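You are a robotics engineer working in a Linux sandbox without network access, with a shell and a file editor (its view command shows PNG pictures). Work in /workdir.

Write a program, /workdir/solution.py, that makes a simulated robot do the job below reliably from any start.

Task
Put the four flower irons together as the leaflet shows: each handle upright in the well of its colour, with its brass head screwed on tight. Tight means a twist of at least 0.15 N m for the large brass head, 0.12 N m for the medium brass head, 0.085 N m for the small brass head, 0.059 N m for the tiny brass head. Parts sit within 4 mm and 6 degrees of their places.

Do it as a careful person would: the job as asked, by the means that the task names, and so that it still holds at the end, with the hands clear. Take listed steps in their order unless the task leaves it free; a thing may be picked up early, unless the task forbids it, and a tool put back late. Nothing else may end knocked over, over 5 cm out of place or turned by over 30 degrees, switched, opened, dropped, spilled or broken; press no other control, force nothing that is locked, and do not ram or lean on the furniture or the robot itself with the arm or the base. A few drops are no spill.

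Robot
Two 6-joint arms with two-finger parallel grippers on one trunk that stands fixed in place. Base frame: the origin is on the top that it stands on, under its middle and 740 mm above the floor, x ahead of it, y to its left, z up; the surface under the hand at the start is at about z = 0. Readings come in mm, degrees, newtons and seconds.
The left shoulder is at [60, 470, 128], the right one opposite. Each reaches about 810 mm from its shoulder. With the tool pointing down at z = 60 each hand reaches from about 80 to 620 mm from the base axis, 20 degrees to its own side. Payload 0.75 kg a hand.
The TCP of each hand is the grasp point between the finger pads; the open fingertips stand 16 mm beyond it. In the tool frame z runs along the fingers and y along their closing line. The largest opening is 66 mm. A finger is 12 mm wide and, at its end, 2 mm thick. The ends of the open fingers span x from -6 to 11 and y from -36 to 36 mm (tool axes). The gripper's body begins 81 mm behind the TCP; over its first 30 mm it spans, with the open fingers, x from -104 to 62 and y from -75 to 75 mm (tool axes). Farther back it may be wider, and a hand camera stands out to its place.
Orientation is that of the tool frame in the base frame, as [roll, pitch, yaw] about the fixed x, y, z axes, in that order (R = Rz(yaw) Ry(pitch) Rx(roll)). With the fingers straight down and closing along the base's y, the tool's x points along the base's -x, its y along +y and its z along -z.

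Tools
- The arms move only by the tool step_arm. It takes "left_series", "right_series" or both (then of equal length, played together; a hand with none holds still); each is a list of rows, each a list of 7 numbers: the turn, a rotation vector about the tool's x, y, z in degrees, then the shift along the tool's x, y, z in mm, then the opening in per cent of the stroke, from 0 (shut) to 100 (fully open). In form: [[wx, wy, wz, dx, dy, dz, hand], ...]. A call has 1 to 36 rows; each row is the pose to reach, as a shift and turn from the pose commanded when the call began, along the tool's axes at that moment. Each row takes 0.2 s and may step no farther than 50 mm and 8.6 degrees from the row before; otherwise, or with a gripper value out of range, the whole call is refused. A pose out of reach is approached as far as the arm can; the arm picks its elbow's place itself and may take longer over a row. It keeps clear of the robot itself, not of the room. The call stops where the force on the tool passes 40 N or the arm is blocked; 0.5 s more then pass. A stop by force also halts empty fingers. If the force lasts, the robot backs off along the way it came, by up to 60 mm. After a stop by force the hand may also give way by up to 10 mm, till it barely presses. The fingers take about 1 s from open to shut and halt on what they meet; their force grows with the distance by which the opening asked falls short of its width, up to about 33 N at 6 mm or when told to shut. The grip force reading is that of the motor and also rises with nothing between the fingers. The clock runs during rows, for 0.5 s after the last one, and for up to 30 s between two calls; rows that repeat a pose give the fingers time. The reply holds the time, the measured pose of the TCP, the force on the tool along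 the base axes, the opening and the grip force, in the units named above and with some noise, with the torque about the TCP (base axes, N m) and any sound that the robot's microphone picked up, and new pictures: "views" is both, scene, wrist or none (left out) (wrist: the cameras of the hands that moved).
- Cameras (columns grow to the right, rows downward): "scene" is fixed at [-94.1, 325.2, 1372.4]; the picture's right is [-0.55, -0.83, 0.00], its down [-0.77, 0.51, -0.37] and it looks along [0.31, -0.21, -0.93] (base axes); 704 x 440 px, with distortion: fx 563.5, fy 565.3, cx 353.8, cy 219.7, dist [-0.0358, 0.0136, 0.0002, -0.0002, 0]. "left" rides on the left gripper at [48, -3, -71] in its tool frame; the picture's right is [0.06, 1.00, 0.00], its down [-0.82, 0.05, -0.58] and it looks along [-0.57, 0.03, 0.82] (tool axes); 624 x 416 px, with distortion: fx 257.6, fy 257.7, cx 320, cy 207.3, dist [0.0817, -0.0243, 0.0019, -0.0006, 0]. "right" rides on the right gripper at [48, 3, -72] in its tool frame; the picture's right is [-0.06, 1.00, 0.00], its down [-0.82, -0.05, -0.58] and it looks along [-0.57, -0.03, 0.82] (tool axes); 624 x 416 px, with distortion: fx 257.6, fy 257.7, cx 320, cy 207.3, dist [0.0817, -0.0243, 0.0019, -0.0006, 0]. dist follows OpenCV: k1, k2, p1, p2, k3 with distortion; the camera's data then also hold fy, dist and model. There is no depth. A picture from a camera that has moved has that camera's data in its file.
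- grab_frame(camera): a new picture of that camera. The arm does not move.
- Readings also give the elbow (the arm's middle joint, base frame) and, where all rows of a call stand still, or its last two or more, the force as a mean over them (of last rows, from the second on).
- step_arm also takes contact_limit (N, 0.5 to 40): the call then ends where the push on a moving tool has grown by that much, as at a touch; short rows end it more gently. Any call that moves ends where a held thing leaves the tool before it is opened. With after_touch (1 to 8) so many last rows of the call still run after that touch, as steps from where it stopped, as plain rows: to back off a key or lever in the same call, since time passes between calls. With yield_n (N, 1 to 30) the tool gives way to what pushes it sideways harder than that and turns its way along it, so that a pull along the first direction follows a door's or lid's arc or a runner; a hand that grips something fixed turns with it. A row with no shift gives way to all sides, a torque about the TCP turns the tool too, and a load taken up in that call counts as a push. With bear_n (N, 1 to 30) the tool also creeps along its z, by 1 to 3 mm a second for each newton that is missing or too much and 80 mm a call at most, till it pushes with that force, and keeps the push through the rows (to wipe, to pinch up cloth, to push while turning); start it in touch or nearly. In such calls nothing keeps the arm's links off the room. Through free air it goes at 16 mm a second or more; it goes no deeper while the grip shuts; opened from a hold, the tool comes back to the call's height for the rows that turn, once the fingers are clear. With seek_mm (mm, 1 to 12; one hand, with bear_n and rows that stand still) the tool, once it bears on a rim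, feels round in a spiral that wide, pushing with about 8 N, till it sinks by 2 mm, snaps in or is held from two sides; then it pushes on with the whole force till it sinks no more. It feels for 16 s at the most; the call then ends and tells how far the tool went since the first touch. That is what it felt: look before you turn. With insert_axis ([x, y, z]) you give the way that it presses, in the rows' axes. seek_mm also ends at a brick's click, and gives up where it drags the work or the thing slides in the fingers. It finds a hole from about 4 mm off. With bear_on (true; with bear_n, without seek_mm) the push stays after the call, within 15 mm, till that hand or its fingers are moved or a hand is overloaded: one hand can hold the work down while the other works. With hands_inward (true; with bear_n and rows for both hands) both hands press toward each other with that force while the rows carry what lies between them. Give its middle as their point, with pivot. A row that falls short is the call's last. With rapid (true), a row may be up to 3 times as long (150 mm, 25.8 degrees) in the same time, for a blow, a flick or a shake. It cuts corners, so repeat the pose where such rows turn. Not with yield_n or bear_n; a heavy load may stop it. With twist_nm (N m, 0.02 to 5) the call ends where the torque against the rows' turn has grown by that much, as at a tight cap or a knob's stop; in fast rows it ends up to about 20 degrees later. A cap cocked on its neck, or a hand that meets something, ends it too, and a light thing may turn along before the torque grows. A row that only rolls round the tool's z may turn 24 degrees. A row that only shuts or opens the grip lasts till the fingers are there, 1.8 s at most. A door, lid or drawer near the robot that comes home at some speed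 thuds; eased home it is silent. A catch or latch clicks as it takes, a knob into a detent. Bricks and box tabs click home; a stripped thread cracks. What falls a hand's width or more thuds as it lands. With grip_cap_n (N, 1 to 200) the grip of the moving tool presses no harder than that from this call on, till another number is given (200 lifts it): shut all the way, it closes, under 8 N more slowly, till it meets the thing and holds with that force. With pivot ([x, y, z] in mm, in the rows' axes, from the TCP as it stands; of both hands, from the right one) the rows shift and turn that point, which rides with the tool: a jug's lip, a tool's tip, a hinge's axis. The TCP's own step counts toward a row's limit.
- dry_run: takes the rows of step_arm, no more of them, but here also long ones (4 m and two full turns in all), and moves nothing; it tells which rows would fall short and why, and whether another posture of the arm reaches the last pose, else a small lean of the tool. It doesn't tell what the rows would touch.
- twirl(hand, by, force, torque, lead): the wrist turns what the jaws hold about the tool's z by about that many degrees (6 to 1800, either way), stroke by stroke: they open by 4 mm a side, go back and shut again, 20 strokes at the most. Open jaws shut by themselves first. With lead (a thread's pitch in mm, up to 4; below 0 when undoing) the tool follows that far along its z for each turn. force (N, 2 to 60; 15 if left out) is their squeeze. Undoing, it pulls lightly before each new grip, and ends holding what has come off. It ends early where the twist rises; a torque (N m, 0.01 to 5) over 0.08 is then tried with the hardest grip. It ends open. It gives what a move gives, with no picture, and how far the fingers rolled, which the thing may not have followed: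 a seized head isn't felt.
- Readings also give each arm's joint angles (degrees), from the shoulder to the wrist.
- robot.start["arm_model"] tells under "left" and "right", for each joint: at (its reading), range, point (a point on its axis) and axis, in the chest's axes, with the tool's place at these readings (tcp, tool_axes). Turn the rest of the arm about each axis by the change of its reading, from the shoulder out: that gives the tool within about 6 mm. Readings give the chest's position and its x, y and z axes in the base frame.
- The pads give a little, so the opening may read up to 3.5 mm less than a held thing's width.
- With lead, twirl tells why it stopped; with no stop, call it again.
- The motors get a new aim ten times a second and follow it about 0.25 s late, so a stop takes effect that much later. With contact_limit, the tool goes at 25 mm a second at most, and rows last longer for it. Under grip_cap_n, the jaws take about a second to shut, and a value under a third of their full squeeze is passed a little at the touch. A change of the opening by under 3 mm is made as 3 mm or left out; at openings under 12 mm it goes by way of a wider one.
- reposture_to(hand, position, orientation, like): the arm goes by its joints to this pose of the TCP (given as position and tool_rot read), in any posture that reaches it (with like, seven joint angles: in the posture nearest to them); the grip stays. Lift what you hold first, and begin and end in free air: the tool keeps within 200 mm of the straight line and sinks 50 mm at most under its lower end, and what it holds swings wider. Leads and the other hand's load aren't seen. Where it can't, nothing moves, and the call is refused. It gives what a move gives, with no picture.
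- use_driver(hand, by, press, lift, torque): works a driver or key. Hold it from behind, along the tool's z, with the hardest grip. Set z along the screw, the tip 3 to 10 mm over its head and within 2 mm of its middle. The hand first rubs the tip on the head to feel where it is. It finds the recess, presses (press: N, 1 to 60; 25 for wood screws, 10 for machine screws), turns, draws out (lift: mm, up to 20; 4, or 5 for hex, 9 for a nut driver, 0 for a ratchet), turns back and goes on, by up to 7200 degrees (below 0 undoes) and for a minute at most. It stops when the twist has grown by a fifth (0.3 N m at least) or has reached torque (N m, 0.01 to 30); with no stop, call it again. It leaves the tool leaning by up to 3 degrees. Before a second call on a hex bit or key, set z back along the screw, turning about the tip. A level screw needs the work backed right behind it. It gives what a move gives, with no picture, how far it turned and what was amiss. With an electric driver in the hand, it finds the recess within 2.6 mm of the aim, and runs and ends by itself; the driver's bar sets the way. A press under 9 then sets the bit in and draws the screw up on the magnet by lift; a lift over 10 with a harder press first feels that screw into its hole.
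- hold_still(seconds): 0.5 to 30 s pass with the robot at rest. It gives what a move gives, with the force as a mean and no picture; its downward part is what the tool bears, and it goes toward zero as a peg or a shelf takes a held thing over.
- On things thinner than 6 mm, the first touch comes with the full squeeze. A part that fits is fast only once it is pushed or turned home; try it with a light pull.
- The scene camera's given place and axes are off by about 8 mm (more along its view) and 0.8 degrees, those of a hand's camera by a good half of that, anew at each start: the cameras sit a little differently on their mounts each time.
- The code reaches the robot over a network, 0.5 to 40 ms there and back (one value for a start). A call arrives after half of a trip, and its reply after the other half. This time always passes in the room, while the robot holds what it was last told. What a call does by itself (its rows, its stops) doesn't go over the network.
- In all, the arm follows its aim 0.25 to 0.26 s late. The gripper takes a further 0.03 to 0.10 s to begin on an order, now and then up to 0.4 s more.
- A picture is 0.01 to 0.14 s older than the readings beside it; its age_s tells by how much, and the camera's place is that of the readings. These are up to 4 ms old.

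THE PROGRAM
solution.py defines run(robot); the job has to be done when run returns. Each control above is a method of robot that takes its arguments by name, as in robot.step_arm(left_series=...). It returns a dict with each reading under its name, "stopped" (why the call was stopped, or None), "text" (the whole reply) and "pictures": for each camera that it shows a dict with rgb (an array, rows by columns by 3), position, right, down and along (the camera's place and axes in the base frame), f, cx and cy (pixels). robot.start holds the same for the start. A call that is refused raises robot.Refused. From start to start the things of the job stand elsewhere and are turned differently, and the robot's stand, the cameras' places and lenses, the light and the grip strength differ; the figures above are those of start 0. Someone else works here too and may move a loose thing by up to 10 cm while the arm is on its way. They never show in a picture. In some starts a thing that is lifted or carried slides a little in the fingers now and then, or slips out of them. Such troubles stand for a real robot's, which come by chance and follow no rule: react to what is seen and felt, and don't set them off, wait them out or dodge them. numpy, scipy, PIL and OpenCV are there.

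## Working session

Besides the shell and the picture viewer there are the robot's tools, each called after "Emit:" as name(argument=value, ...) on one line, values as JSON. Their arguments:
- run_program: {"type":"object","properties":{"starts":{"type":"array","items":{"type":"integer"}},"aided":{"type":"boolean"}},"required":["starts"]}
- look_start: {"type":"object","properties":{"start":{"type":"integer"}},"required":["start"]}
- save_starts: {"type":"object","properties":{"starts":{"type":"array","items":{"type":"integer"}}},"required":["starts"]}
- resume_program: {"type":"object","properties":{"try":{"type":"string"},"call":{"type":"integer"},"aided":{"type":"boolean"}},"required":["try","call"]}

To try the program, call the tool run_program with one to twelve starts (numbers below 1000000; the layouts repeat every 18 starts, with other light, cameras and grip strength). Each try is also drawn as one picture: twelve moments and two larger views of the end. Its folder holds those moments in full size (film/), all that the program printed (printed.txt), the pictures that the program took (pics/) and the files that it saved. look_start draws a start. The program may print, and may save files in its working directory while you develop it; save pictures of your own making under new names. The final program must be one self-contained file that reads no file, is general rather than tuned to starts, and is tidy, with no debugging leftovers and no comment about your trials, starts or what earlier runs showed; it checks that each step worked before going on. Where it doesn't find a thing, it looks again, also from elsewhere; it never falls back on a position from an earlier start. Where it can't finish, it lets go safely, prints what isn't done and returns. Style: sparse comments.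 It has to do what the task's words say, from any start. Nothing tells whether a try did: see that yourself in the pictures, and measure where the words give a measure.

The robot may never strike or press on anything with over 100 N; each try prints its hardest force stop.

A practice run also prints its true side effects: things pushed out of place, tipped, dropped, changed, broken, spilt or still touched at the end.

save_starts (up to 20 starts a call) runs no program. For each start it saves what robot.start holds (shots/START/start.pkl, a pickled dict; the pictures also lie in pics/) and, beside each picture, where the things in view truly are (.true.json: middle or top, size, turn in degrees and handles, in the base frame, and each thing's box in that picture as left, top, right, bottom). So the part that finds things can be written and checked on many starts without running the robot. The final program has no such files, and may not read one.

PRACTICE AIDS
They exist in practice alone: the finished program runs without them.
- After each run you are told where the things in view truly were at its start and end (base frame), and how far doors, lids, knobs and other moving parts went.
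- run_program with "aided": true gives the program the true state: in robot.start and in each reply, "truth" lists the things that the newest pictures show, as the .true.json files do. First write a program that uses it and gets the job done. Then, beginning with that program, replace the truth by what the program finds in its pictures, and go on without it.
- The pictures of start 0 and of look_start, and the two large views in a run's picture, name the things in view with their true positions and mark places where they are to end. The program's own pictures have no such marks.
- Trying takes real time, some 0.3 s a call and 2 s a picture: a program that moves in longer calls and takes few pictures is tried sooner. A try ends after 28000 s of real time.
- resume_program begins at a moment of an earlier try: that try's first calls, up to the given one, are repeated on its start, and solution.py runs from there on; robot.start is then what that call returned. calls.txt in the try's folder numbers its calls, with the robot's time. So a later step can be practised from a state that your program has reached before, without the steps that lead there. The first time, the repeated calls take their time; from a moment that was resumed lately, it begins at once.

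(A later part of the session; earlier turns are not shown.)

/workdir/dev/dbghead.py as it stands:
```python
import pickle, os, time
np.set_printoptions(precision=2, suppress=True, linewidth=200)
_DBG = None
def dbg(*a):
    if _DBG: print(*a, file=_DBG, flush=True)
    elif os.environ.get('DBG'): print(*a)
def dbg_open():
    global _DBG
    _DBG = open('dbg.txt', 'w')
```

Emit:
run_program(starts=[19,20,21,24,25,26], aided=true)

```text
start 19: the program ran to its end; ended at 1149 s after 793 calls; force stops 0; side effects: none; picture: runs/029_start19/film.png
truly, at the start (base frame, mm): red iron handle middle [245.0, 294.0, 22.0], turned -89.0 degrees; green iron handle middle [242.0, 414.0, 22.0], turned -89.0 degrees; blue iron handle middle [247.0, 234.0, 22.0], turned -89.0 degrees; yellow iron handle middle [244.0, 354.0, 22.0], turned -89.0 degrees; large brass head middle [427.0, -277.0, 13.0], turned 77.0 degrees; medium brass head middle [259.0, -232.0, 10.0], turned 46.0 degrees; small brass head middle [404.0, -12.0, 8.0], turned 61.0 degrees; tiny brass head middle [358.0, -325.0, 45.0], turned -90.0 degrees; handle rest middle [245.0, 324.0, 7.0], turned -89.0 degrees; drilled block middle [358.0, -295.0, 21.0], turned -90.0 degrees; leaflet middle [604.0, -52.0, 133.0], turned -90.0 degrees
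truly, at the end (base frame, mm): red iron handle middle [333.0, 119.0, 76.0], turned 143.0 degrees; green iron handle middle [333.0, 53.0, 76.0], turned -53.0 degrees; blue iron handle middle [333.0, -13.0, 76.0], turned -68.0 degrees; yellow iron handle middle [333.0, -79.0, 76.0], turned -82.0 degrees; large brass head middle [333.0, 121.0, 182.0], turned -33.0 degrees; medium brass head middle [333.0, 53.0, 177.0], turned -42.0 degrees; small brass head middle [334.0, -14.0, 174.0], turned -71.0 degrees; tiny brass head middle [333.0, -79.0, 171.0], turned -121.0 degrees; handle rest middle [244.0, 325.0, 7.0], turned -89.0 degrees; drilled block middle [357.0, -295.0, 21.0], turned -90.0 degrees
Trouble: the large head sits badly in the fingers
Trouble: the tiny head sits badly in the fingers
The large head is on the red handle, tightened with 0.28 N m.
The medium head is on the green handle, tightened with 0.25 N m.
The small head is on the blue handle, tightened with 0.20 N m.
The tiny head is on the yellow handle, tightened with 0.13 N m.

start 20: the program ran to its end; ended at 1396 s after 970 calls; force stops 0; side effects: none; picture: runs/029_start20/film.png
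truly, at the start (base frame, mm): red iron handle middle [263.0, 228.0, 22.0], turned -88.0 degrees; green iron handle middle [259.0, 348.0, 22.0], turned -88.0 degrees; blue iron handle middle [265.0, 168.0, 22.0], turned -88.0 degrees; yellow iron handle middle [261.0, 288.0, 22.0], turned -88.0 degrees; large brass head middle [392.0, -46.0, 13.0], turned 137.0 degrees; medium brass head middle [357.0, -310.0, 10.0], turned 113.0 degrees; small brass head middle [234.0, -10.0, 8.0], turned -81.0 degrees; tiny brass head middle [198.0, -333.0, 45.0], turned -77.0 degrees; leaflet middle [564.0, -44.0, 133.0], turned -89.0 degrees; handle rest middle [262.0, 258.0, 7.0], turned -88.0 degrees; drilled block middle [191.0, -303.0, 21.0], turned -77.0 degrees
truly, at the end (base frame, mm): red iron handle middle [283.0, 69.0, 76.0], turned 144.0 degrees; green iron handle middle [283.0, 2.0, 76.0], turned -106.0 degrees; blue iron handle middle [284.0, -64.0, 76.0], turned -72.0 degrees; yellow iron handle middle [283.0, -129.0, 76.0], turned -87.0 degrees; large brass head middle [283.0, 69.0, 182.0], turned -48.0 degrees; medium brass head middle [283.0, 2.0, 177.0], turned -41.0 degrees; small brass head middle [284.0, -64.0, 174.0], turned -94.0 degrees; tiny brass head middle [283.0, -129.0, 171.0], turned 159.0 degrees; drilled block middle [191.0, -304.0, 21.0], turned -77.0 degrees; handle rest middle [262.0, 258.0, 7.0], turned -88.0 degrees
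Trouble: the medium head has shifted in the fingers
Trouble: the medium head has turned in the fingers
Trouble: the medium head has turned in the fingers
Trouble: the small head has turned in the fingers
Trouble: the tiny head sits badly in the fingers
The large head is on the red handle, tightened with 0.33 N m.
The medium head is on the green handle, tightened with 0.20 N m.
The small head is on the blue handle, tightened with 0.23 N m.
The tiny head is on the yellow handle, tightened with 0.13 N m.

start 21: the program ran to its end; ended at 1815 s after 1296 calls; force stops 2, the hardest at 50 N; side effects: none; picture: runs/029_start21/film.png
truly, at the start (base frame, mm): red iron handle middle [381.0, 222.0, 22.0], turned -75.0 degrees; green iron handle middle [349.0, 338.0, 22.0], turned -75.0 degrees; blue iron handle middle [397.0, 164.0, 22.0], turned -75.0 degrees; yellow iron handle middle [365.0, 280.0, 22.0], turned -75.0 degrees; large brass head middle [96.0, -295.0, 13.0], turned -144.0 degrees; medium brass head middle [493.0, -351.0, 10.0], turned 108.0 degrees; small brass head middle [202.0, -9.0, 8.0], turned -98.0 degrees; tiny brass head middle [327.0, -379.0, 45.0], turned -86.0 degrees; handle rest middle [373.0, 251.0, 7.0], turned -75.0 degrees; drilled block middle [325.0, -349.0, 21.0], turned -86.0 degrees; leaflet middle [587.0, -30.0, 133.0], turned -90.0 degrees
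truly, at the end (base frame, mm): red iron handle middle [283.0, 68.0, 76.0], turned -88.0 degrees; green iron handle middle [283.0, 3.0, 76.0], turned -92.0 degrees; blue iron handle middle [284.0, -62.0, 76.0], turned -123.0 degrees; yellow iron handle middle [283.0, -129.0, 76.0], turned -88.0 degrees; large brass head middle [283.0, 68.0, 182.0], turned -39.0 degrees; medium brass head middle [283.0, 4.0, 177.0], turned -81.0 degrees; small brass head middle [284.0, -59.0, 174.0], turned -170.0 degrees; tiny brass head middle [284.0, -129.0, 171.0], turned -141.0 degrees; drilled block middle [324.0, -349.0, 21.0], turned -86.0 degrees; handle rest middle [373.0, 252.0, 7.0], turned -75.0 degrees
Trouble: the medium head has shifted in the fingers
Trouble: the medium head has shifted in the fingers
Trouble: the blue handle has slipped out of the fingers
Trouble: the blue handle has slipped out of the fingers
Trouble: the tiny head sits badly in the fingers
Trouble: the tiny head has turned in the fingers
Trouble: the tiny head has turned in the fingers
Trouble: the tiny head has turned in the fingers
Trouble: the tiny head has slipped out of the fingers
Trouble: the tiny head does not go into its handle
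Trouble: the right arm stopped in row 1 (right hand): the force on the tool passed its limit at 50 N (the readings are from after the stop)
Trouble: the left arm stopped in row 6 (left hand): the force on the tool passed its limit at 45 N (the readings are from after the stop)
Trouble: the tiny head has turned in the fingers
The large head is on the red handle, tightened with 0.23 N m.
The medium head is on the green handle, tightened with 0.21 N m.
The small head is on the blue handle, tightened with 0.17 N m.
The tiny head is on the yellow handle, tightened with 0.12 N m.

start 24: the program ran to its end; ended at 1162 s after 822 calls; force stops 0; side effects: none; picture: runs/029_start24/film.png
truly, at the start (base frame, mm): red iron handle middle [289.0, 367.0, 22.0], turned -103.0 degrees; green iron handle middle [316.0, 484.0, 22.0], turned -103.0 degrees; blue iron handle middle [276.0, 308.0, 22.0], turned -103.0 degrees; yellow iron handle middle [303.0, 425.0, 22.0], turned -103.0 degrees; large brass head middle [331.0, -358.0, 13.0], turned -114.0 degrees; medium brass head middle [479.0, -160.0, 10.0], turned -156.0 degrees; small brass head middle [386.0, 120.0, 8.0], turned -119.0 degrees; tiny brass head middle [223.0, -275.0, 45.0], turned -80.0 degrees; grey stock box middle [598.0, -380.0, 29.0], turned -88.0 degrees; handle rest middle [296.0, 396.0, 7.0], turned -103.0 degrees; leaflet middle [551.0, 141.0, 133.0], turned -98.0 degrees; black stock box middle [578.0, -698.0, 29.0], turned -93.0 degrees; drilled block middle [217.0, -245.0, 21.0], turned -80.0 degrees
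truly, at the end (base frame, mm): red iron handle middle [283.0, 169.0, 76.0], turned 144.0 degrees; green iron handle middle [284.0, 102.0, 76.0], turned -70.0 degrees; blue iron handle middle [283.0, 36.0, 76.0], turned -44.0 degrees; yellow iron handle middle [283.0, -29.0, 76.0], turned -66.0 degrees; large brass head middle [283.0, 169.0, 182.0], turned -54.0 degrees; medium brass head middle [284.0, 102.0, 177.0], turned -43.0 degrees; small brass head middle [283.0, 36.0, 174.0], turned -17.0 degrees; tiny brass head middle [283.0, -29.0, 171.0], turned -70.0 degrees; handle rest middle [296.0, 396.0, 7.0], turned -103.0 degrees; drilled block middle [217.0, -245.0, 21.0], turned -80.0 degrees
Trouble: the left arm stopped in row 2 (left hand): the held thing left the tool
Trouble: the tiny head has shifted in the fingers
The large head is on the red handle, tightened with 0.21 N m.
The medium head is on the green handle, tightened with 0.21 N m.
The small head is on the blue handle, tightened with 0.19 N m.
The tiny head is on the yellow handle, tightened with 0.14 N m.

start 25: the program ran to its end; ended at 1024 s after 737 calls; force stops 0; side effects: none; picture: runs/029_start25/film.png
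truly, at the start (base frame, mm): red iron handle middle [339.0, 237.0, 22.0], turned -88.0 degrees; green iron handle middle [334.0, 357.0, 22.0], turned -88.0 degrees; blue iron handle middle [341.0, 177.0, 22.0], turned -88.0 degrees; yellow iron handle middle [336.0, 297.0, 22.0], turned -88.0 degrees; large brass head middle [320.0, -18.0, 13.0], turned -97.0 degrees; medium brass head middle [54.0, -300.0, 10.0], turned 107.0 degrees; small brass head middle [173.0, -68.0, 8.0], turned 63.0 degrees; tiny brass head middle [331.0, -351.0, 45.0], turned -62.0 degrees; handle rest middle [338.0, 267.0, 7.0], turned -88.0 degrees; leaflet middle [537.0, -30.0, 133.0], turned -90.0 degrees; drilled block middle [317.0, -324.0, 21.0], turned -62.0 degrees
truly, at the end (base frame, mm): red iron handle middle [233.0, 69.0, 76.0], turned -87.0 degrees; green iron handle middle [233.0, 3.0, 76.0], turned -48.0 degrees; blue iron handle middle [234.0, -62.0, 76.0], turned 165.0 degrees; yellow iron handle middle [234.0, -130.0, 76.0], turned -104.0 degrees; large brass head middle [233.0, 69.0, 182.0], turned -60.0 degrees; medium brass head middle [234.0, 3.0, 177.0], turned -84.0 degrees; small brass head middle [234.0, -62.0, 174.0], turned -81.0 degrees; tiny brass head middle [234.0, -130.0, 171.0], turned -41.0 degrees; drilled block middle [317.0, -324.0, 21.0], turned -62.0 degrees; handle rest middle [337.0, 265.0, 7.0], turned -88.0 degrees
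Trouble: the small head has turned in the fingers
The large head is on the red handle, tightened with 0.27 N m.
The medium head is on the green handle, tightened with 0.28 N m.
The small head is on the blue handle, tightened with 0.40 N m.
The tiny head is on the yellow handle, tightened with 0.14 N m.

start 26: the program ran to its end; ended at 1858 s after 1489 calls; force stops 0; side effects: none; picture: runs/029_start26/film.png
truly, at the start (base frame, mm): red iron handle middle [293.0, 258.0, 22.0], turned -73.0 degrees; green iron handle middle [257.0, 373.0, 22.0], turned -73.0 degrees; blue iron handle middle [310.0, 201.0, 22.0], turned -73.0 degrees; yellow iron handle middle [275.0, 315.0, 22.0], turned -73.0 degrees; large brass head middle [370.0, -36.0, 13.0], turned 38.0 degrees; medium brass head middle [352.0, -148.0, 10.0], turned -143.0 degrees; small brass head middle [450.0, -411.0, 8.0], turned -11.0 degrees; tiny brass head middle [254.0, -350.0, 45.0], turned -57.0 degrees; leaflet middle [552.0, 45.0, 133.0], turned -98.0 degrees; handle rest middle [284.0, 287.0, 7.0], turned -73.0 degrees; drilled block middle [237.0, -325.0, 21.0], turned -57.0 degrees
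truly, at the end (base frame, mm): red iron handle middle [283.0, 69.0, 76.0], turned 159.0 degrees; green iron handle middle [283.0, 3.0, 76.0], turned -88.0 degrees; blue iron handle middle [284.0, -64.0, 76.0], turned -72.0 degrees; yellow iron handle middle [283.0, -129.0, 76.0], turned -88.0 degrees; large brass head middle [283.0, 69.0, 182.0], turned -11.0 degrees; medium brass head middle [283.0, 3.0, 177.0], turned -31.0 degrees; small brass head middle [284.0, -64.0, 174.0], turned -96.0 degrees; tiny brass head middle [283.0, -129.0, 171.0], turned 15.0 degrees; drilled block middle [237.0, -325.0, 21.0], turned -57.0 degrees; handle rest middle [284.0, 287.0, 7.0], turned -73.0 degrees
Trouble: the small head does not go into its handle
Trouble: the small head has turned in the fingers
Trouble: the small head does not go into its handle
Trouble: the small head has turned in the fingers
Trouble: the small head does not go into its handle
Trouble: the tiny head has turned in the fingers
The large head is on the red handle, tightened with 0.20 N m.
The medium head is on the green handle, tightened with 0.26 N m.
The small head is on the blue handle, tightened with 0.16 N m.
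The tiny head is on the yellow handle, tightened with 0.12 N m.
```

```bash
cd /workdir; grep -n '^#' runs/029_start20/dbg.txt | grep -v 'checked\|stroke' | sed -n '14,75p' | cut -c1-165
```

```text
287:# steady red handle right cost 1.5155589652202774 tool z [-0.74  0.62 -0.26]
421:# lean red handle [-0.73 -1.3  -0.  ]
424:# pick green handle left cost 1.2 axis [-0.97  0.   -0.26] tool z [-0.26 -0.01 -0.97] 42.8
445:# hover cost 2.3 tool z [ 0.91 -0.33 -0.23]
476:# confirm green handle (array([-0.48, -1.55, -0.36]), np.float64(0.41425469228547696))
478:# pick medium head right cost 0.4 axis [-0.95 -0.    0.31] tool z [-0.07  0.15 -0.99] 50.0
499:# steady green handle left cost 1.7196068139513 tool z [ 0.91  0.33 -0.26]
509:# hover cost 1.3 tool z [-0.33  0.89 -0.31]
519:# hover cost 1.1 tool z [-0.28  0.8  -0.53]
546:#   gauge [  7.8  -19.68  11.79] bore [283.73  14.57 141.63] clues 4 res 3.1 TRUE [  3.4  -13.8   12.48] tilts 15 1
562:#   gauge [-0.75 -1.5  12.61] bore [281.85  17.99 141.63] clues 4 res 0.9 TRUE [-5.66  6.8  12.32] tilts 9 1
573:#      pecked [ 5.33  3.89 -7.16]
575:#      rise 8.4 F [ 0.3 -0.1 -5. ]
576:#      rise 8.4 F [ 0.3 -0.1 -5. ]
598:#   gauge [-0.2  -3.04 13.52] bore [288.1    5.39 141.63] clues 4 res 2.7 TRUE [-1.55 -2.14 13.62] tilts 7 2
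609:# TROUBLE the medium head has shifted in the fingers 
611:#      rise 11.1 F [ 0.3  0.8 -4.8]
612:#      rise 11.1 F [ 0.3  0.8 -4.8]
615:# lay down medium head [ 349.74 -277.5    35.39]
628:# pick medium head right cost 2.3 axis [-0.95  0.    0.31] tool z [ 0.   -0.18 -0.98] 41.0
650:# steady green handle left cost 2.033280828714738 tool z [ 0.91  0.33 -0.26]
660:# hover cost 1.3 tool z [-0.32  0.89 -0.31]
669:# hover cost 1.1 tool z [-0.29  0.82 -0.5 ]
700:#   gauge [  6.01 -15.36  13.36] bore [287.43   3.99 141.63] clues 4 res 0.5 TRUE [  3.08 -16.38  14.25] tilts 12 0
718:#      pecked [ 1.32 -0.24 -1.61]
720:#      rise 9.4 F [-1.2  0.5 -5.8]
721:#      rise 9.4 F [-1.2  0.5 -5.8]
739:#   gauge [-7.39 -0.43 32.24] bore [285.49  20.14 122.97] clues 6 res 9.3 TRUE [-7.85  8.59 13.59] tilts 0 1
755:#   gauge [ 3.75 -6.55 10.68] bore [282.37  22.26 132.78] clues 4 res 1.4 TRUE [-0.46  3.58  3.26] tilts 14 1
773:#      pecked [1.03 9.15 1.7 ]
775:#      rise 12.2 F [-0.4  1.  -4.9]
776:#      rise 12.2 F [-0.4  1.  -4.9]
790:#   gauge [  2.69 -12.81  17.37] bore [289.39   4.74 133.05] clues 4 res 3.0 TRUE [  3.61 -11.28   9.54] tilts 22 1
791:# TROUBLE the medium head has turned in the fingers 
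793:#      rise 11.3 F [-0.9  0.8 -4.6]
794:#      rise 11.3 F [-0.9  0.8 -4.6]
797:# lay down medium head [ 350.38 -329.62   26.53]
810:# pick medium head right cost 0.6 axis [-0.98 -0.    0.17] tool z [-0.    0.02 -1.  ] 50.0
830:# steady green handle left cost 1.7722651161720093 tool z [ 0.91  0.16 -0.37]
840:# hover cost 1.8 tool z [-0.49  0.85 -0.17]
849:# hover cost 1.6 tool z [-0.46  0.81 -0.35]
876:#   gauge [  1.15 -10.98  22.82] bore [286.47  14.34 131.02] clues 6 res 5.3 TRUE [ 0.27 -5.19 11.26] tilts 6 2
891:#   gauge [-0.19 -4.41  9.68] bore [286.34  14.77 132.93] clues 4 res 0.1 TRUE [-0.9   3.23 -0.74] tilts 8 2
909:#      pecked [-1.23  9.05  5.02]
911:#      rise 10.7 F [-0.2  0.1 -3.8]
912:#      rise 10.7 F [-0.2  0.1 -3.8]
928:#   gauge [ 0.65 -6.74 20.06] bore [288.35  17.   124.96] clues 6 res 4.4 TRUE [ 2.14 -0.28  4.43] tilts 16 1
946:#      pecked [-0.06  7.38  5.57]
948:#      rise 11.9 F [-0.1  0.7 -4.2]
949:#      rise 11.9 F [-0.1  0.7 -4.2]
964:#   gauge [12.33 -8.01 14.34] bore [286.58   6.86 135.61] clues 6 res 2.5 TRUE [ 9.61 -5.82  7.13] tilts 17 1
965:# TROUBLE the medium head has turned in the fingers 
967:#      rise 11.6 F [-0.3  0.8 -4.5]
968:#      rise 11.6 F [-0.3  0.8 -4.5]
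971:# lay down medium head [ 352.36 -279.63   19.99]
984:# pick medium head right cost 1.3 axis [-0.98 -0.    0.17] tool z [ 0.01 -0.   -1.  ] 50.0
1004:# steady green handle left cost 2.2695182871315054 tool z [ 0.8   0.46 -0.37]
1014:# hover cost 2.6 tool z [-0.76  0.63 -0.17]
1041:#   gauge [ 3.71 -6.44 21.85] bore [283.84   8.79 132.89] clues 6 res 4.4 TRUE [ 1.03 -2.83 13.25] tilts 7 1
1056:#   gauge [-1.13 -0.82 22.7 ] bore [282.57  10.17 125.71] clues 6 res 3.9 TRUE [-4.64  3.62  6.26] tilts 7 1
1074:#      pecked [-11.23   9.6   -0.63]
1076:#      rise 8.6 F [ 0.  0. -5.]
```

```bash
cd /workdir; for s in 19 20 21 24 25 26; do grep -B9 'TROUBLE.*\(sits badly\|shifted\)' runs/029_start$s/dbg.txt | grep 'refit\|hold \|TROUBLE\|call' | tail -n 30 | awk '/refit/{l=$0;next} {if(l)print l; l=""; print}' | cut -c1-150 | sed "s/^/$s /"; done
```

```text
19    [call 124 picture {'camera': 'right'}]
19       refit large head 10 shift [ 2.13 -0.76 -3.36] axis [ 4.64 -1.87  6.86] 14 0.31
19     hold [ 3.54  0.28 12.74] [-0.96 -0.01  0.28] slant 73.45641769677002 w 37.0 True
19 # TROUBLE the large head sits badly in the fingers 
19    [call 640 picture {'camera': 'right'}]
19       refit tiny head 10 shift [-0.5  -0.03  1.28] axis [35.83  3.77 24.43] 47 0.66
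19     hold [-0.42  0.38  9.69] [-0.74  0.02  0.67] slant 48.03975949522802 w 14.3 True
19 # TROUBLE the tiny head sits badly in the fingers 
20    [call 271 picture {'camera': 'right'}]
20       refit medium head 10 shift [ 0.38  0.03 -0.8 ] axis [ 5.68  3.73 10.22] 34 0.52
20     hold [2.55 0.36 0.07] [-0.81 -0.05  0.58] slant 54.20474989231216 w 24.3 True
20    [call 272 picture {'camera': 'left'}]
20 # TROUBLE the medium head has shifted in the fingers 
20    [call 824 picture {'camera': 'right'}]
20       refit tiny head 10 shift [ 0.76  0.05 -1.38] axis [37.72  0.64 10.86] 51 0.63
20     hold [1.88 0.32 7.7 ] [-0.13  0.    0.99] slant 7.507711567043265 w 14.2 True
20 # TROUBLE the tiny head sits badly in the fingers 
21       refit medium head 26 shift [ 0.18 -0.1  -0.15] axis [11.18  3.06 18.08] 30 0.77
21     hold [3.84 1.03 8.13] [-0.8  -0.03  0.6 ] slant 53.3798369677012 w 26.6 True
21    [call 299 picture {'camera': 'left'}]
21 # TROUBLE the medium head has shifted in the fingers 
21       refit medium head 26 shift [ 0.14  0.13 -0.35] axis [ 4.65 -3.79  5.92] 28 0.65
21     hold [1.61 1.16 5.56] [-0.76 -0.1   0.64] slant 49.858031797324124 w 26.6 True
21    [call 337 picture {'camera': 'left'}]
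21 # TROUBLE the medium head has shifted in the fingers 
21    [call 731 picture {'camera': 'right'}]
21       refit tiny head 10 shift [ 0.66 -0.12 -0.83] axis [38.87  1.13  2.66] 61 0.72
21     hold [ 1.44  0.9  11.16] [-0.07  0.    1.  ] slant 4.093260950098384 w 14.1 True
21 # TROUBLE the tiny head sits badly in the fingers 
24    [call 654 picture {'camera': 'right'}]
24       refit tiny head 10 shift [ 0.64  0.11 -1.12] axis [ 7.66 -0.48  2.49] 35 0.97
24     hold [ 2.49 -0.04  9.18] [-0.3   0.03  0.95] slant 17.691003192360338 w 14.2 True
24    [call 655 picture {'camera': 'left'}]
24 # TROUBLE the tiny head has shifted in the fingers 
```

```bash
cd /workdir; export OMP_NUM_THREADS=1; sed -n '478,562p' runs/029_start20/dbg.txt | grep 'refit\|hold \|call\|^#\|bore' | cut -c1-140
```

```text
# pick medium head right cost 0.4 axis [-0.95 -0.    0.31] tool z [-0.07  0.15 -0.99] 50.0
   [call 236 picture {'camera': 'right'}]
      refit medium head 10 shift [-0.91  0.93 -1.44] axis [ 0.04 -0.15 -0.99] 81 0.95
   [call 238 picture {'camera': 'right'}]
      refit medium head 10 shift [ 0.07  0.23 -2.48] axis [-0.12 -0.06 -0.08] 80 0.96
   [call 242 picture {'camera': 'right'}]
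      refit medium head 10 shift [-0.3   0.15 -0.61] axis [-0.08  0.45 -0.24] 74 0.91
      refit medium head 10 shift [-0.29  0.16 -0.61] axis [1.63 0.28 4.34] 64 0.81
      refit medium head 10 shift [-0.27  0.16 -0.66] axis [2.61 0.14 6.51] 62 0.83
      refit medium head 10 shift [-0.26  0.16 -0.69] axis [2.35 0.17 5.96] 64 0.83
      refit medium head 10 shift [-0.24  0.16 -0.74] axis [3.35 0.04 8.02] 62 0.85
    hold [3.1  0.15 6.51] [-0.95  0.01  0.31] slant 71.94650294617199 w 26.6 True
# steady green handle left cost 1.7196068139513 tool z [ 0.91  0.33 -0.26]
   [call 245 picture {'camera': 'left'}]
      refit green handle 10 shift [-0.38  0.03 -0.45] axis [-0.11  0.45 -0.  ] 54 0.96
# hover cost 1.3 tool z [-0.33  0.89 -0.31]
   [call 251 picture {'camera': 'right'}]
      refit medium head 10 shift [ 0.57  0.08 -0.98] axis [0.26 0.5  0.77] 47 0.59
      refit medium head 10 shift [ 0.39  0.01 -0.58] axis [ -2.73  -2.71 -20.25] 42 0.51
      refit medium head 10 shift [ 0.37  0.01 -0.6 ] axis [ 5.74 -1.58 12.36] 52 0.73
      refit medium head 10 shift [ 0.39  0.02 -0.59] axis [ -2.72  -2.77 -20.23] 41 0.5
      refit medium head 10 shift [ 0.42  0.04 -0.72] axis [ 6.61 -1.69 13.71] 48 0.72
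    hold [3.47 0.17 5.91] [-0.85 -0.02  0.53] slant 58.288950150382334 w 26.6 True
# hover cost 1.1 tool z [-0.28  0.8  -0.53]
   [call 253 picture {'camera': 'right'}]
      refit medium head 10 shift [ 0.04  0.12 -0.18] axis [-1.83  0.64 -3.16] 49 0.65
      refit medium head 10 shift [ 0.17  0.18 -0.36] axis [ -5.6    1.89 -11.93] 47 0.58
      refit medium head 10 shift [-0.03  0.09 -0.04] axis [-1.    0.42 -1.66] 48 0.66
      refit medium head 10 shift [ 0.02  0.14 -0.08] axis [ -6.98   0.21 -43.45] 30 0.38
      refit medium head 10 shift [-0.05  0.09 -0.02] axis [0.57 0.26 0.91] 49 0.71
    hold [3.42 0.25 5.89] [-0.84 -0.01  0.54] slant 57.210691767245585 w 26.6 True
=== checkpoint over call 253
   [call 256 picture {'camera': 'right'}]
      refit medium head 10 shift [ 0.03  0.14 -0.01] axis [-3.86  0.78 -7.02] 48 0.62
      refit medium head 10 shift [ 0.09  0.14 -0.25] axis [-3.78  0.79 -6.84] 51 0.66
      refit medium head 10 shift [-0.03  0.14  0.14] axis [-2.77  0.75 -4.79] 50 0.68
      refit medium head 10 shift [-0.07  0.18  0.25] axis [ -7.37   0.02 -45.09] 31 0.4
      refit medium head 10 shift [-0.1   0.14  0.2 ] axis [4.9  3.6  6.44] 27 0.47
    hold [3.38 0.39 6.03] [-0.89 -0.    0.46] slant 62.74980202064788 w 26.6 True
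   [call 257 picture {'camera': 'left'}]
      bore [6.  7.5] 0.28
      refit medium head 10 shift [ 2.5  -2.51  1.12] axis [ 0.47 -0.53  0.08] 10 0.18
      refit medium head 26 shift [1.38 0.43 3.23] axis [ 3.31 -7.71  1.49] 49 0.94
      refit green handle 10 shift [2.11 2.15 1.09] axis [-1.25  0.98 -0.03] 32 0.62
      refit green handle 26 shift [2.05 2.13 1.01] axis [-1.4   0.93 -0.03] 33 0.63
#   gauge [  7.8  -19.68  11.79] bore [283.73  14.57 141.63] clues 4 res 3.1 TRUE [  3.4  -13.8   12.48] tilts 15 1
   [call 259 picture {'camera': 'right'}]
      refit medium head 10 shift [ 0.18 -0.08 -0.33] axis [ 1.47 -0.78  2.67] 56 0.77
      refit medium head 10 shift [ 0.44  0.   -0.82] axis [ -5.73   0.53 -17.79] 36 0.43
      refit medium head 10 shift [ 0.17 -0.09 -0.34] axis [ 1.94 -0.83  3.45] 55 0.77
      refit medium head 10 shift [ 0.29 -0.03 -0.54] axis [ -5.79   1.31 -18.25] 36 0.43
      refit medium head 10 shift [ 0.16 -0.07 -0.32] axis [ 2.49 -0.95  4.35] 52 0.75
    hold [3.56 0.31 5.7 ] [-0.86 -0.01  0.5 ] slant 59.70091740750516 w 26.6 True
   [call 260 picture {'camera': 'left'}]
      bore [ 6.5 -8. ] 0.26
      refit medium head 10 shift [-0.41 -0.36  0.87] axis [ 1.56 -3.51 -0.07] 5 0.1
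      refit medium head 26 shift [0.17 0.41 1.87] axis [  5.64 -10.51   0.6 ] 45 0.9
      refit green handle 10 shift [2.28 2.14 1.15] axis [-1.59  0.83 -0.04] 30 0.58
      refit green handle 26 shift [2.63 2.25 1.58] axis [-0.92  1.03 -0.03] 32 0.6
#   gauge [-0.75 -1.5  12.61] bore [281.85  17.99 141.63] clues 4 res 0.9 TRUE [-5.66  6.8  12.32] tilts 9 1
```

```bash
cd /workdir; wc -l src/*.py; ls dev; ls runs | tail -20; cat dev/build.sh
```

```text
  167 src/a_geom.py
  143 src/b_view.py
  136 src/c_stand.py
  166 src/d_arm.py
  233 src/e_parts.py
  123 src/f_room.py
  140 src/g_find.py
  290 src/h_bench.py
  195 src/i_plan.py
  437 src/j_job.py
    5 src/z_run.py
 2035 total
base0.py
base1.py
base2.py
build.sh
calib1.py
calib2.py
cam.py
dbghead.py
dbgtail.py
e1.py
e2.py
e3.py
e4.py
e5.py
e6.py
e7.py
e8.py
e9.py
ed.py
expcal.py
fits.py
jumps.py
kin.py
last.sh
lib.py
mkdata.py
mont.py
pairs.py
pics.py
plot.py
replay.py
sum.sh
tfind.py
tplan.py
025_start30
025_start31
025_start32
025_start33
025_start34
025_start35
026_start0
027_start0
028_start19
028_start20
028_start21
028_start22
028_start23
028_start24
029_start19
029_start20
029_start21
029_start24
029_start25
029_start26
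#!/bin/bash
# usage: build.sh main.py
cd /workdir
cat src/a_geom.py dev/dbghead.py dev/dbgtail.py $(ls src/[b-y]_*.py) "$@" > solution.py
python3 -m py_compile solution.py
```

```bash
cd /workdir; cat src/a_geom.py src/b_view.py src/d_arm.py
```

```text
import collections
import contextlib
import copy
import itertools

import cv2
import numpy as np
from scipy.optimize import least_squares
from scipy.sparse.csgraph import dijkstra
from scipy.spatial.transform import Rotation

# Units: mm, degrees, N. Poses are 4 x 4 matrices in the base frame.
X, Y, Z = np.eye(3)


class Trouble(Exception):
    """A step that did not work."""


# ---------------------------------------------------------------- geometry

def norm(v):
    return np.linalg.norm(v, axis=-1)


def unit(v):
    v = np.asarray(v, float)
    return v / np.maximum(norm(v), 1e-12)[..., None]


def turn(v):
    return cv2.Rodrigues(np.radians(np.asarray(v, float)))[0]


def rotvec(R):
    return Rotation.from_matrix(R).as_rotvec(degrees=True)


def angle(a, b):
    return np.degrees(np.arccos(np.clip(np.sum(unit(a) * unit(b), -1), -1, 1)))


def pose(R=np.eye(3), p=(0, 0, 0)):
    T = np.eye(4)
    T[:3, :3], T[:3, 3] = R, p
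    return T


def inv(T):
    return pose(T[:3, :3].T, -T[:3, :3].T @ T[:3, 3])


def apply(T, P):
    return np.asarray(P, float) @ T[:3, :3].T + T[:3, 3]


def shifted(T, d):
    return pose(T[:3, :3], T[:3, 3] + d)


def backed(T, distance):
    return shifted(T, -distance * T[:3, 2])


def nudge(v):
    return pose(turn(v[:3]), v[3:6])


def twist(T):
    return np.r_[rotvec(T[:3, :3]), T[:3, 3]]


def heading(az):
    return np.array([np.cos(np.radians(az)), np.sin(np.radians(az)), 0])


def azimuth(v):
    return np.degrees(np.arctan2(v[1], v[0]))


def tool_axes(az, pitch=0, spin=0):
    """Fingers straight down at pitch 0, level and pointing along az at pitch 90."""
    return turn(az * Z) @ turn(-pitch * Y) @ np.diag([-1., 1, -1]) @ turn(spin * Z)


def frame(z, y):
    z = unit(z)
    y = unit(y - z * np.dot(y, z))
    return np.stack([np.cross(y, z), y, z], 1)


def swing(a, b):
    """The least rotation that takes direction a to direction b."""
    return turn(unit(np.cross(a, b)) * angle(a, b))


def along(axis, p):
    """A pose with its z along axis and, unless that is upright, its x downward."""
    return pose(frame(axis, np.cross(Z, axis) + 1e-6 * Y), p)


def blend(A, B, t):
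    w = rotvec(A[:3, :3].T @ B[:3, :3])
    return pose(A[:3, :3] @ turn(w * t), A[:3, 3] + t * (B[:3, 3] - A[:3, 3]))


def chain(a, b, radius):
    """Spheres (x, y, z, radius) along a line."""
    n = int(norm(np.subtract(b, a)) / radius) + 2
    return np.c_[np.linspace(a, b, n), np.full(n, radius)]


def carried(T, spheres):
    return np.c_[apply(T, spheres[:, :3]), spheres[:, 3]]


def jacobian(fun, x, step=1e-2):
    r = fun(x)
    return r, np.stack([(fun(x + step * e) - r) / step for e in np.eye(len(x))], 1)


# -------------------------------------------------------------- kinematics

UPPER_ARM, FOREARM, HAND, ELBOW_OFFSET = 305.94, 300., 200., 11.31
JOINT_LOW = np.array([-175., -104, 2, -175, -105, -175])
JOINT_HIGH = np.array([175., 70, 178, 175, 126, 175])


def shoulder(sign):
    return np.array([60., -470. * sign, 128.])


def links(sign, q):
    """Elbow, wrist and tool pose; sign is 1 for the right arm, -1 for the left."""
    R = turn(sign * q[0] * Z)
    elbow = shoulder(sign) + UPPER_ARM * (R @ turn((q[1] + ELBOW_OFFSET) * Y))[:, 2]
    R = R @ turn((q[1] + q[2]) * Y)
    wrist = elbow + FOREARM * R[:, 2]
    R = R @ turn(sign * q[3] * Z) @ turn(q[4] * Y) @ turn(sign * q[5] * Z)
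    return elbow, wrist, pose(R, wrist + HAND * R[:, 2])


def forward(sign, q):
    return links(sign, q)[2]


def inverse(sign, T):
    d = T[:3, 3] - HAND * T[:3, 2] - shoulder(sign)
    span = norm(d)
    if not 100 < span < UPPER_ARM + FOREARM - 0.2:
        return None
    bend = np.degrees(np.arccos((span ** 2 - UPPER_ARM ** 2 - FOREARM ** 2) / (2 * UPPER_ARM * FOREARM)))
    lean = angle(d, Z) - np.degrees(np.arccos((UPPER_ARM ** 2 + span ** 2 - FOREARM ** 2) / (2 * UPPER_ARM * span)))
    W = (turn(azimuth(d) * Z) @ turn((lean + bend) * Y)).T @ T[:3, :3]
    return np.array([sign * azimuth(d), lean - ELBOW_OFFSET, bend + ELBOW_OFFSET, sign * azimuth(W[:, 2]),
                     angle(W[:, 2], Z), sign * azimuth([-W[2, 0], W[2, 1]])])


def attainable(sign, T):
    """T, tilted about the tool's point if the arm would have to stretch out for it."""
    tilt = turn(0.5 * unit(np.cross(T[:3, 2], T[:3, 3] - shoulder(sign))))
    for _ in range(40):
        if norm(backed(T, HAND)[:3, 3] - shoulder(sign)) < UPPER_ARM + FOREARM - 4:
            break
        T = pose(tilt @ T[:3, :3], T[:3, 3])
    return T


# ---------------------------------------------------------------- pictures

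def chroma(rgb):
    c = np.log(np.maximum(rgb, 0) + 4.)
    return np.stack([c[..., 0] - c[..., 1], c[..., 2] - c[..., 1]], -1)


def ramp(x, low, high):
    """0 at low, 1 at high."""
    return np.clip((x - low) / (high - low), 0, 1)


WOOD = np.array([0.22, -0.32])


def tint(rgb, colour):
    """How well colours fit a material, from 0 to 1, where the stand has the chroma WOOD."""
    u, v = np.moveaxis(chroma(rgb), -1, 0)
    hue, value = u + 0.42 * v, rgb.max(-1)
    score = {'red': lambda: ramp(hue, 0.25, 0.4) * ramp(v, -0.45, -0.3),
             'green': lambda: ramp(u, -0.08, -0.2) * ramp(v, 0.02, -0.08),
             'blue': lambda: ramp(v, 0.25, 0.33),
             'yellow': lambda: ramp(v, -0.5, -0.7) * ramp(hue, -0.04, -0.1),
             'brass': lambda: ramp(v, -0.12, -0.28) * ramp(hue, 0.075, 0.025) * ramp(hue, -0.16, -0.1),
             'paper': lambda: ramp(abs(u - v), 0.2, 0.12),
             'wood': lambda: ramp(u - v, 0.15, 0.35) * ramp(value / np.percentile(value, 97), 0.35, 0.55)}[colour]()
    return score * ramp(value, 22, 40)


class View:
    """A picture with its lens and the camera's pose."""

    def __init__(self, picture):
        self.rgb = np.asarray(picture['rgb'])[..., :3]
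        self.balance(np.ones(3))
        u, _, vt = np.linalg.svd(np.array([picture[k] for k in ('right', 'down', 'along')], float).T)
        self.T = self.reported = pose(u @ vt, picture['position'])
        self.K = np.array([[picture['f'], 0, picture['cx']],
                           [0, picture.get('fy', picture['f']), picture['cy']], [0, 0, 1.]])
        self.dist = np.array(picture.get('dist', np.zeros(5)), float)
        self.hidden, self.boxes = dark_parts(self.smooth), []

    def balance(self, gain):
        self.gain, self.paints = gain, {}
        self.smooth = cv2.GaussianBlur(self.rgb.astype(np.float32), (0, 0), 0.7) * gain.astype(np.float32)

    def paint(self, colour):
        """Where the picture has this colour, with highlights filled in."""
        if colour not in self.paints:
            self.paints[colour] = cv2.morphologyEx(tint(self.smooth, colour), cv2.MORPH_CLOSE, np.ones((3, 3)))
        return self.paints[colour]

    def seen_from(self, T):
        """This view in the frame T."""
        view = copy.copy(self)
        view.T, view.boxes = inv(T) @ self.T, []
        return view

    @property
    def eye(self):
        return self.T[:3, 3]

    def project(self, P, T=None):
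        """Pixels of points; far outside the picture for points beside or behind the camera."""
        T = self.T if T is None else T
        c = (np.asarray(P, float) - T[:3, 3]) @ T[:3, :3]
        ahead = c[..., 2] > 0.45 * norm(c)
        depth = np.where(ahead, c[..., 2], 1e9)
        x, y = c[..., 0] / depth, c[..., 1] / depth
        r2 = x * x + y * y
        k1, k2, p1, p2, k3 = self.dist
        g = 1 + r2 * (k1 + r2 * (k2 + r2 * k3))
        uv = np.stack([x * g + 2 * p1 * x * y + p2 * (r2 + 2 * x * x),
                       y * g + p1 * (r2 + 2 * y * y) + 2 * p2 * x * y], -1)
        return np.where(ahead[..., None], uv * self.K[[0, 1], [0, 1]] + self.K[:2, 2], -1000.)

    def rays(self, uv):
        uv = np.asarray(uv, float)
        flat = cv2.undistortPointsIter(uv.reshape(-1, 1, 2), self.K, self.dist, None, None, (3, 20, 1e-7))
        d = np.concatenate([flat.reshape(uv.shape), np.ones(uv.shape[:-1] + (1,))], -1)
        return unit(d) @ self.T[:3, :3].T

    def at_height(self, uv, z):
        d = self.rays(uv)
        return self.eye + d * ((z - self.eye[2]) / np.minimum(d[..., 2], -1e-3))[..., None]

    def sample(self, image, uv, border=0, how=cv2.INTER_LINEAR):
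        uv = np.asarray(uv, np.float32)
        if not uv.size:
            return np.zeros(uv.shape[:-1] + image.shape[2:])
        grid = uv.reshape(-1, uv.shape[-2], 2)
        out = cv2.remap(image, grid[..., 0], grid[..., 1], how, borderValue=(border,) * 4)
        return out.reshape(uv.shape[:-1] + image.shape[2:])

    def blind(self, uv):
        return self.sample(self.hidden, uv, 1, cv2.INTER_NEAREST) > 0

    def sees(self, P):
        return ~self.blind(self.project(P)) & self.open_to(P)

    def open_to(self, P):
        """Whether no box lies between the camera and the points."""
        seen = np.ones(P.shape[:-1], bool)
        for T, size in self.boxes:
            eye, half = apply(inv(T), self.eye), np.divide(size, 2) - 1
            ray = apply(inv(T), P) - eye + 1e-9
            a, b = (-half - eye) / ray, (half - eye) / ray
            seen &= np.maximum(np.minimum(a, b).max(-1), 0) > np.minimum(np.maximum(a, b).min(-1), 1)
        return seen

    def profiles(self, P, tangent, outward, reach, T=None):
        """Colours along short lines across the model's edges at the points P."""
        uv = self.project(P, T)
        t = unit(self.project(P + 0.1 * tangent, T) - uv)
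        n = np.stack([t[:, 1], -t[:, 0]], 1)
        n *= np.sign(np.sum((self.project(P + 0.1 * outward, T) - uv) * n, 1))[:, None]
        steps = np.arange(-reach - 1, reach + 1.01, 0.5)
        line = uv[:, None] + steps[:, None] * n[:, None]
        return uv, n, steps, self.sample(self.smooth, line, how=cv2.INTER_CUBIC), ~self.blind(line).any(1)


def peaks(strength, steps):
    """Place and height of each row's highest inner peak."""
    inner = strength[:, 1:-1]
    top = (inner >= strength[:, :-2]) & (inner >= strength[:, 2:])
    i = np.where(top, inner, -1e9).argmax(1) + 1
    a, b, c = (strength[np.arange(len(i)), i + k] for k in (-1, 0, 1))
    shift = np.clip(0.5 * (a - c) / np.minimum(a - 2 * b + c, -1e-6), -0.5, 0.5)
    return steps[i] + shift * (steps[1] - steps[0]), np.where(top.any(1), b, 0)


def dark_parts(rgb):
    """The black robot parts in a picture."""
    f = cv2.GaussianBlur(rgb, (0, 0), 1.0)
    v = f.max(-1)
    dark = (v < 0.36 * np.percentile(v, 80)) & (np.ptp(f, axis=-1) < 15)
    dark = cv2.morphologyEx(dark.astype(np.uint8), cv2.MORPH_OPEN, np.ones((5, 5), np.uint8))
    _, labels, stats, _ = cv2.connectedComponentsWithStats(dark)
    large = stats[:, 4] > 3000
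    large[0] = False
    return cv2.dilate(large[labels].astype(np.uint8), np.ones((9, 9), np.uint8))


# -------------------------------------------------------------------- arms

FULL_OPENING = 66.
JOINT_PLAY = np.array([0.22, 0.5, 0.25, 0.1, 0.08, 0.25])


class Arm:
    """One arm: its true pose, and moves that make up for the joints' sag and friction."""

    def __init__(self, robot, side, latest, pair):
        self.robot, self.side, self.latest, self.pair = robot, side, latest, pair
        self.sign = 1 if side == 'right' else -1
        self.offsets, self.mount_error, self.sightings = np.zeros(6), np.zeros(6), []
        self.sag, self.gain = np.zeros(6), np.ones(3)
        self.part = self.hold = None
        self.aim, self.opening = self.reported, FULL_OPENING
        self.mount = inv(self.reported) @ View(robot.start['pictures'][side]).reported

    def reading(self, name):
        return np.array(self.latest[f'{self.side}_{name}'], float)

    @property
    def reported(self):
        return pose(Rotation.from_euler('xyz', self.reading('tool_rot'), degrees=True).as_matrix(),
                    self.reading('position'))

    @property
    def motors(self):
        return np.delete(self.reading('joint angles'), 2)

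    @property
    def q(self):
        return self.motors + self.offsets

    @property
    def wound(self):
        """How far the wrist is rolled in the way that tightens."""
        return self.sign * self.q[5]

    @property
    def correction(self):
        return forward(self.sign, self.q) @ inv(forward(self.sign, self.motors))

    @property
    def T(self):
        return self.correction @ self.reported

    @property
    def width(self):
        return float(self.reading('width'))

    @property
    def camera(self):
        """The camera's true pose in the tool frame."""
        return self.mount @ nudge(self.mount_error)

    @property
    def anchored(self):
        """Whether the hand grips a part that stands in the stand."""
        return self.part is not None and self.part.T is not None

    def spheres(self):
        return hand_spheres(self.width, () if self.part is None else carried(self.hold, self.part.spheres))

    def call(self, tool, **arguments):
        reply = getattr(self.robot, tool)(**arguments)
        self.latest.update(reply)
        return reply

    def play(self, aims, **options):
        """Sends poses as rows."""
        for first in range(0, len(aims), 36):
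            batch = aims[first:first + 36]
            rows = [[*map(float, twist(inv(self.aim) @ T)), 100 * self.opening / FULL_OPENING] for T in batch]
            reply = self.call('step_arm', **{self.side + '_series': rows}, **options)
            self.aim = batch[-1]
            dbg('  ', self.side, len(rows), 'rows', 'at', self.T[:3, 3], 'lag', (self.reported - self.aim)[:3, 3], 'F', self.reading('wrist_force'), 'w', self.width, self.latest[self.side + '_grasp_force'], 't', reply['t'], reply['stopped'] or '', options or '')  #DBG
            if 'out of reach' in reply['text']: dbg('#     ', [l for l in reply['text'].split('\n') if 'out of reach' in l][0][55:170])  #DBG
            if reply['stopped']:
                for arm in self.pair:
                    arm.aim = arm.reported
            for arm in self.pair:
                if arm.part is not None and arm.width < 3:
                    raise Trouble(f'the {arm.part.name} has slipped out of the fingers')
            if reply['stopped']:
                raise Trouble(f'the {self.side} arm {reply["stopped"].split(";")[0]}')
            if norm((self.reported - self.aim)[:3, 3]) > 80:
                self.aim = self.reported
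                raise Trouble(f'the {self.side} arm fell short')

    def learn_sag(self, moved):
        aimed = inverse(self.sign, self.aim)
        if aimed is not None:
            lead = aimed - self.motors
            sag = np.where(abs(moved) > 0.15, lead - np.sign(moved) * JOINT_PLAY,
                           np.clip(self.sag, lead - JOINT_PLAY, lead + JOINT_PLAY))
            self.sag = np.clip(sag, -5, 5)

    def follow(self, path, speed=1., rest=0, touching=False):
        """Moves through true joint angles, leading each joint by its sag and friction."""
        aimed = inverse(self.sign, self.aim)
        last = self.q
        lead = self.sag if aimed is None else aimed - self.motors
        aims = [self.aim]
        for q in path:
            lead = np.where(abs(q - last) > 0.1, self.sag + np.sign(q - last) * JOINT_PLAY, lead)
            last = np.where(abs(q - last) > 0.1, q, last)
            aims.append(forward(self.sign, np.clip(q - self.offsets + lead, JOINT_LOW + 0.5, JOINT_HIGH - 0.5)))
        cost = np.cumsum([0] + [max(norm(d[3:]) / 40, norm(d[:3]) / 7.5, 1e-6) / speed
                                for d in (twist(inv(a) @ b) for a, b in zip(aims, aims[1:]))])
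        marks = np.interp(np.linspace(0, cost[-1], int(np.ceil(cost[-1])) + 1)[1:], cost, np.arange(len(aims)))
        index = np.minimum(marks.astype(int), len(aims) - 2)
        rows = [blend(aims[i], aims[i + 1], m - i) for i, m in zip(index, marks)]
        before = self.motors
        self.play(rows + rows[-1:] * rest)
        if not touching:
            self.learn_sag(path[-1] - path[-10] if len(path) > 20 else self.motors - before)

    def move(self, T, speed=0.4, rest=0, touching=False):
        """Moves the tool along a straight line."""
        now = self.T
        d = twist(inv(now) @ T)
        n = int(max(norm(d[3:]) / 8, norm(d[:3]) / 3)) + 1
        path = [inverse(self.sign, attainable(self.sign, blend(now, T, k / n))) for k in range(1, n + 1)]
        if any(q is None for q in path) or abs(np.diff([self.q] + path, axis=0)).max() > 45:
            raise Trouble('a pose is out of reach')
        self.follow(path, speed, rest, touching)

    def settle(self, T, point, tolerance, tries=3, touching=False):
        """Moves until the tool's point lies where it would at T. Returns by how far it misses that."""
        for _ in range(tries):
            self.move(T, 0.25, touching=touching)
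            miss = apply(self.T, point) - apply(T, point)
            dbg('     settle', miss)  #DBG
            if norm(miss / tolerance) < 1:
                break
        return norm(miss)

    def push(self, way, rows=3):
        """Shifts the aim, for the soft joints to press with."""
        self.play([shifted(self.aim, way * k / rows) for k in range(1, rows + 1)])

    def roll(self, degrees):
        """Turns the tool about its z. Returns the torque with which the wrist turns it then."""
        rows = int(abs(degrees) / 23.6) + 1
        self.play([self.aim @ pose(turn(degrees * k / rows * Z)) for k in range(1, rows + 1)])
        return -self.reading('ft_torque') @ self.reported[:3, 2]

    def grip(self, opening, force=200):
        self.opening = float(np.clip(opening, 0, FULL_OPENING))
        self.play([self.aim] * 3, grip_cap_n=force)

    def look(self):
        view = View(self.robot.grab_frame(camera=self.side)['pictures'][self.side])
        view.arm, view.motors = self, self.motors
        return self.locate(view)

    def locate(self, view):
        """Gives a view of this arm's camera its true pose and colours."""
        if (view.gain != self.gain).any():
            view.balance(self.gain)
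        view.on_tool = inv(forward(self.sign, view.motors)) @ view.reported
        view.T = forward(self.sign, view.motors + self.offsets) @ view.on_tool @ nudge(self.mount_error)
        view.tool = view.T @ inv(self.camera)
        return view
```

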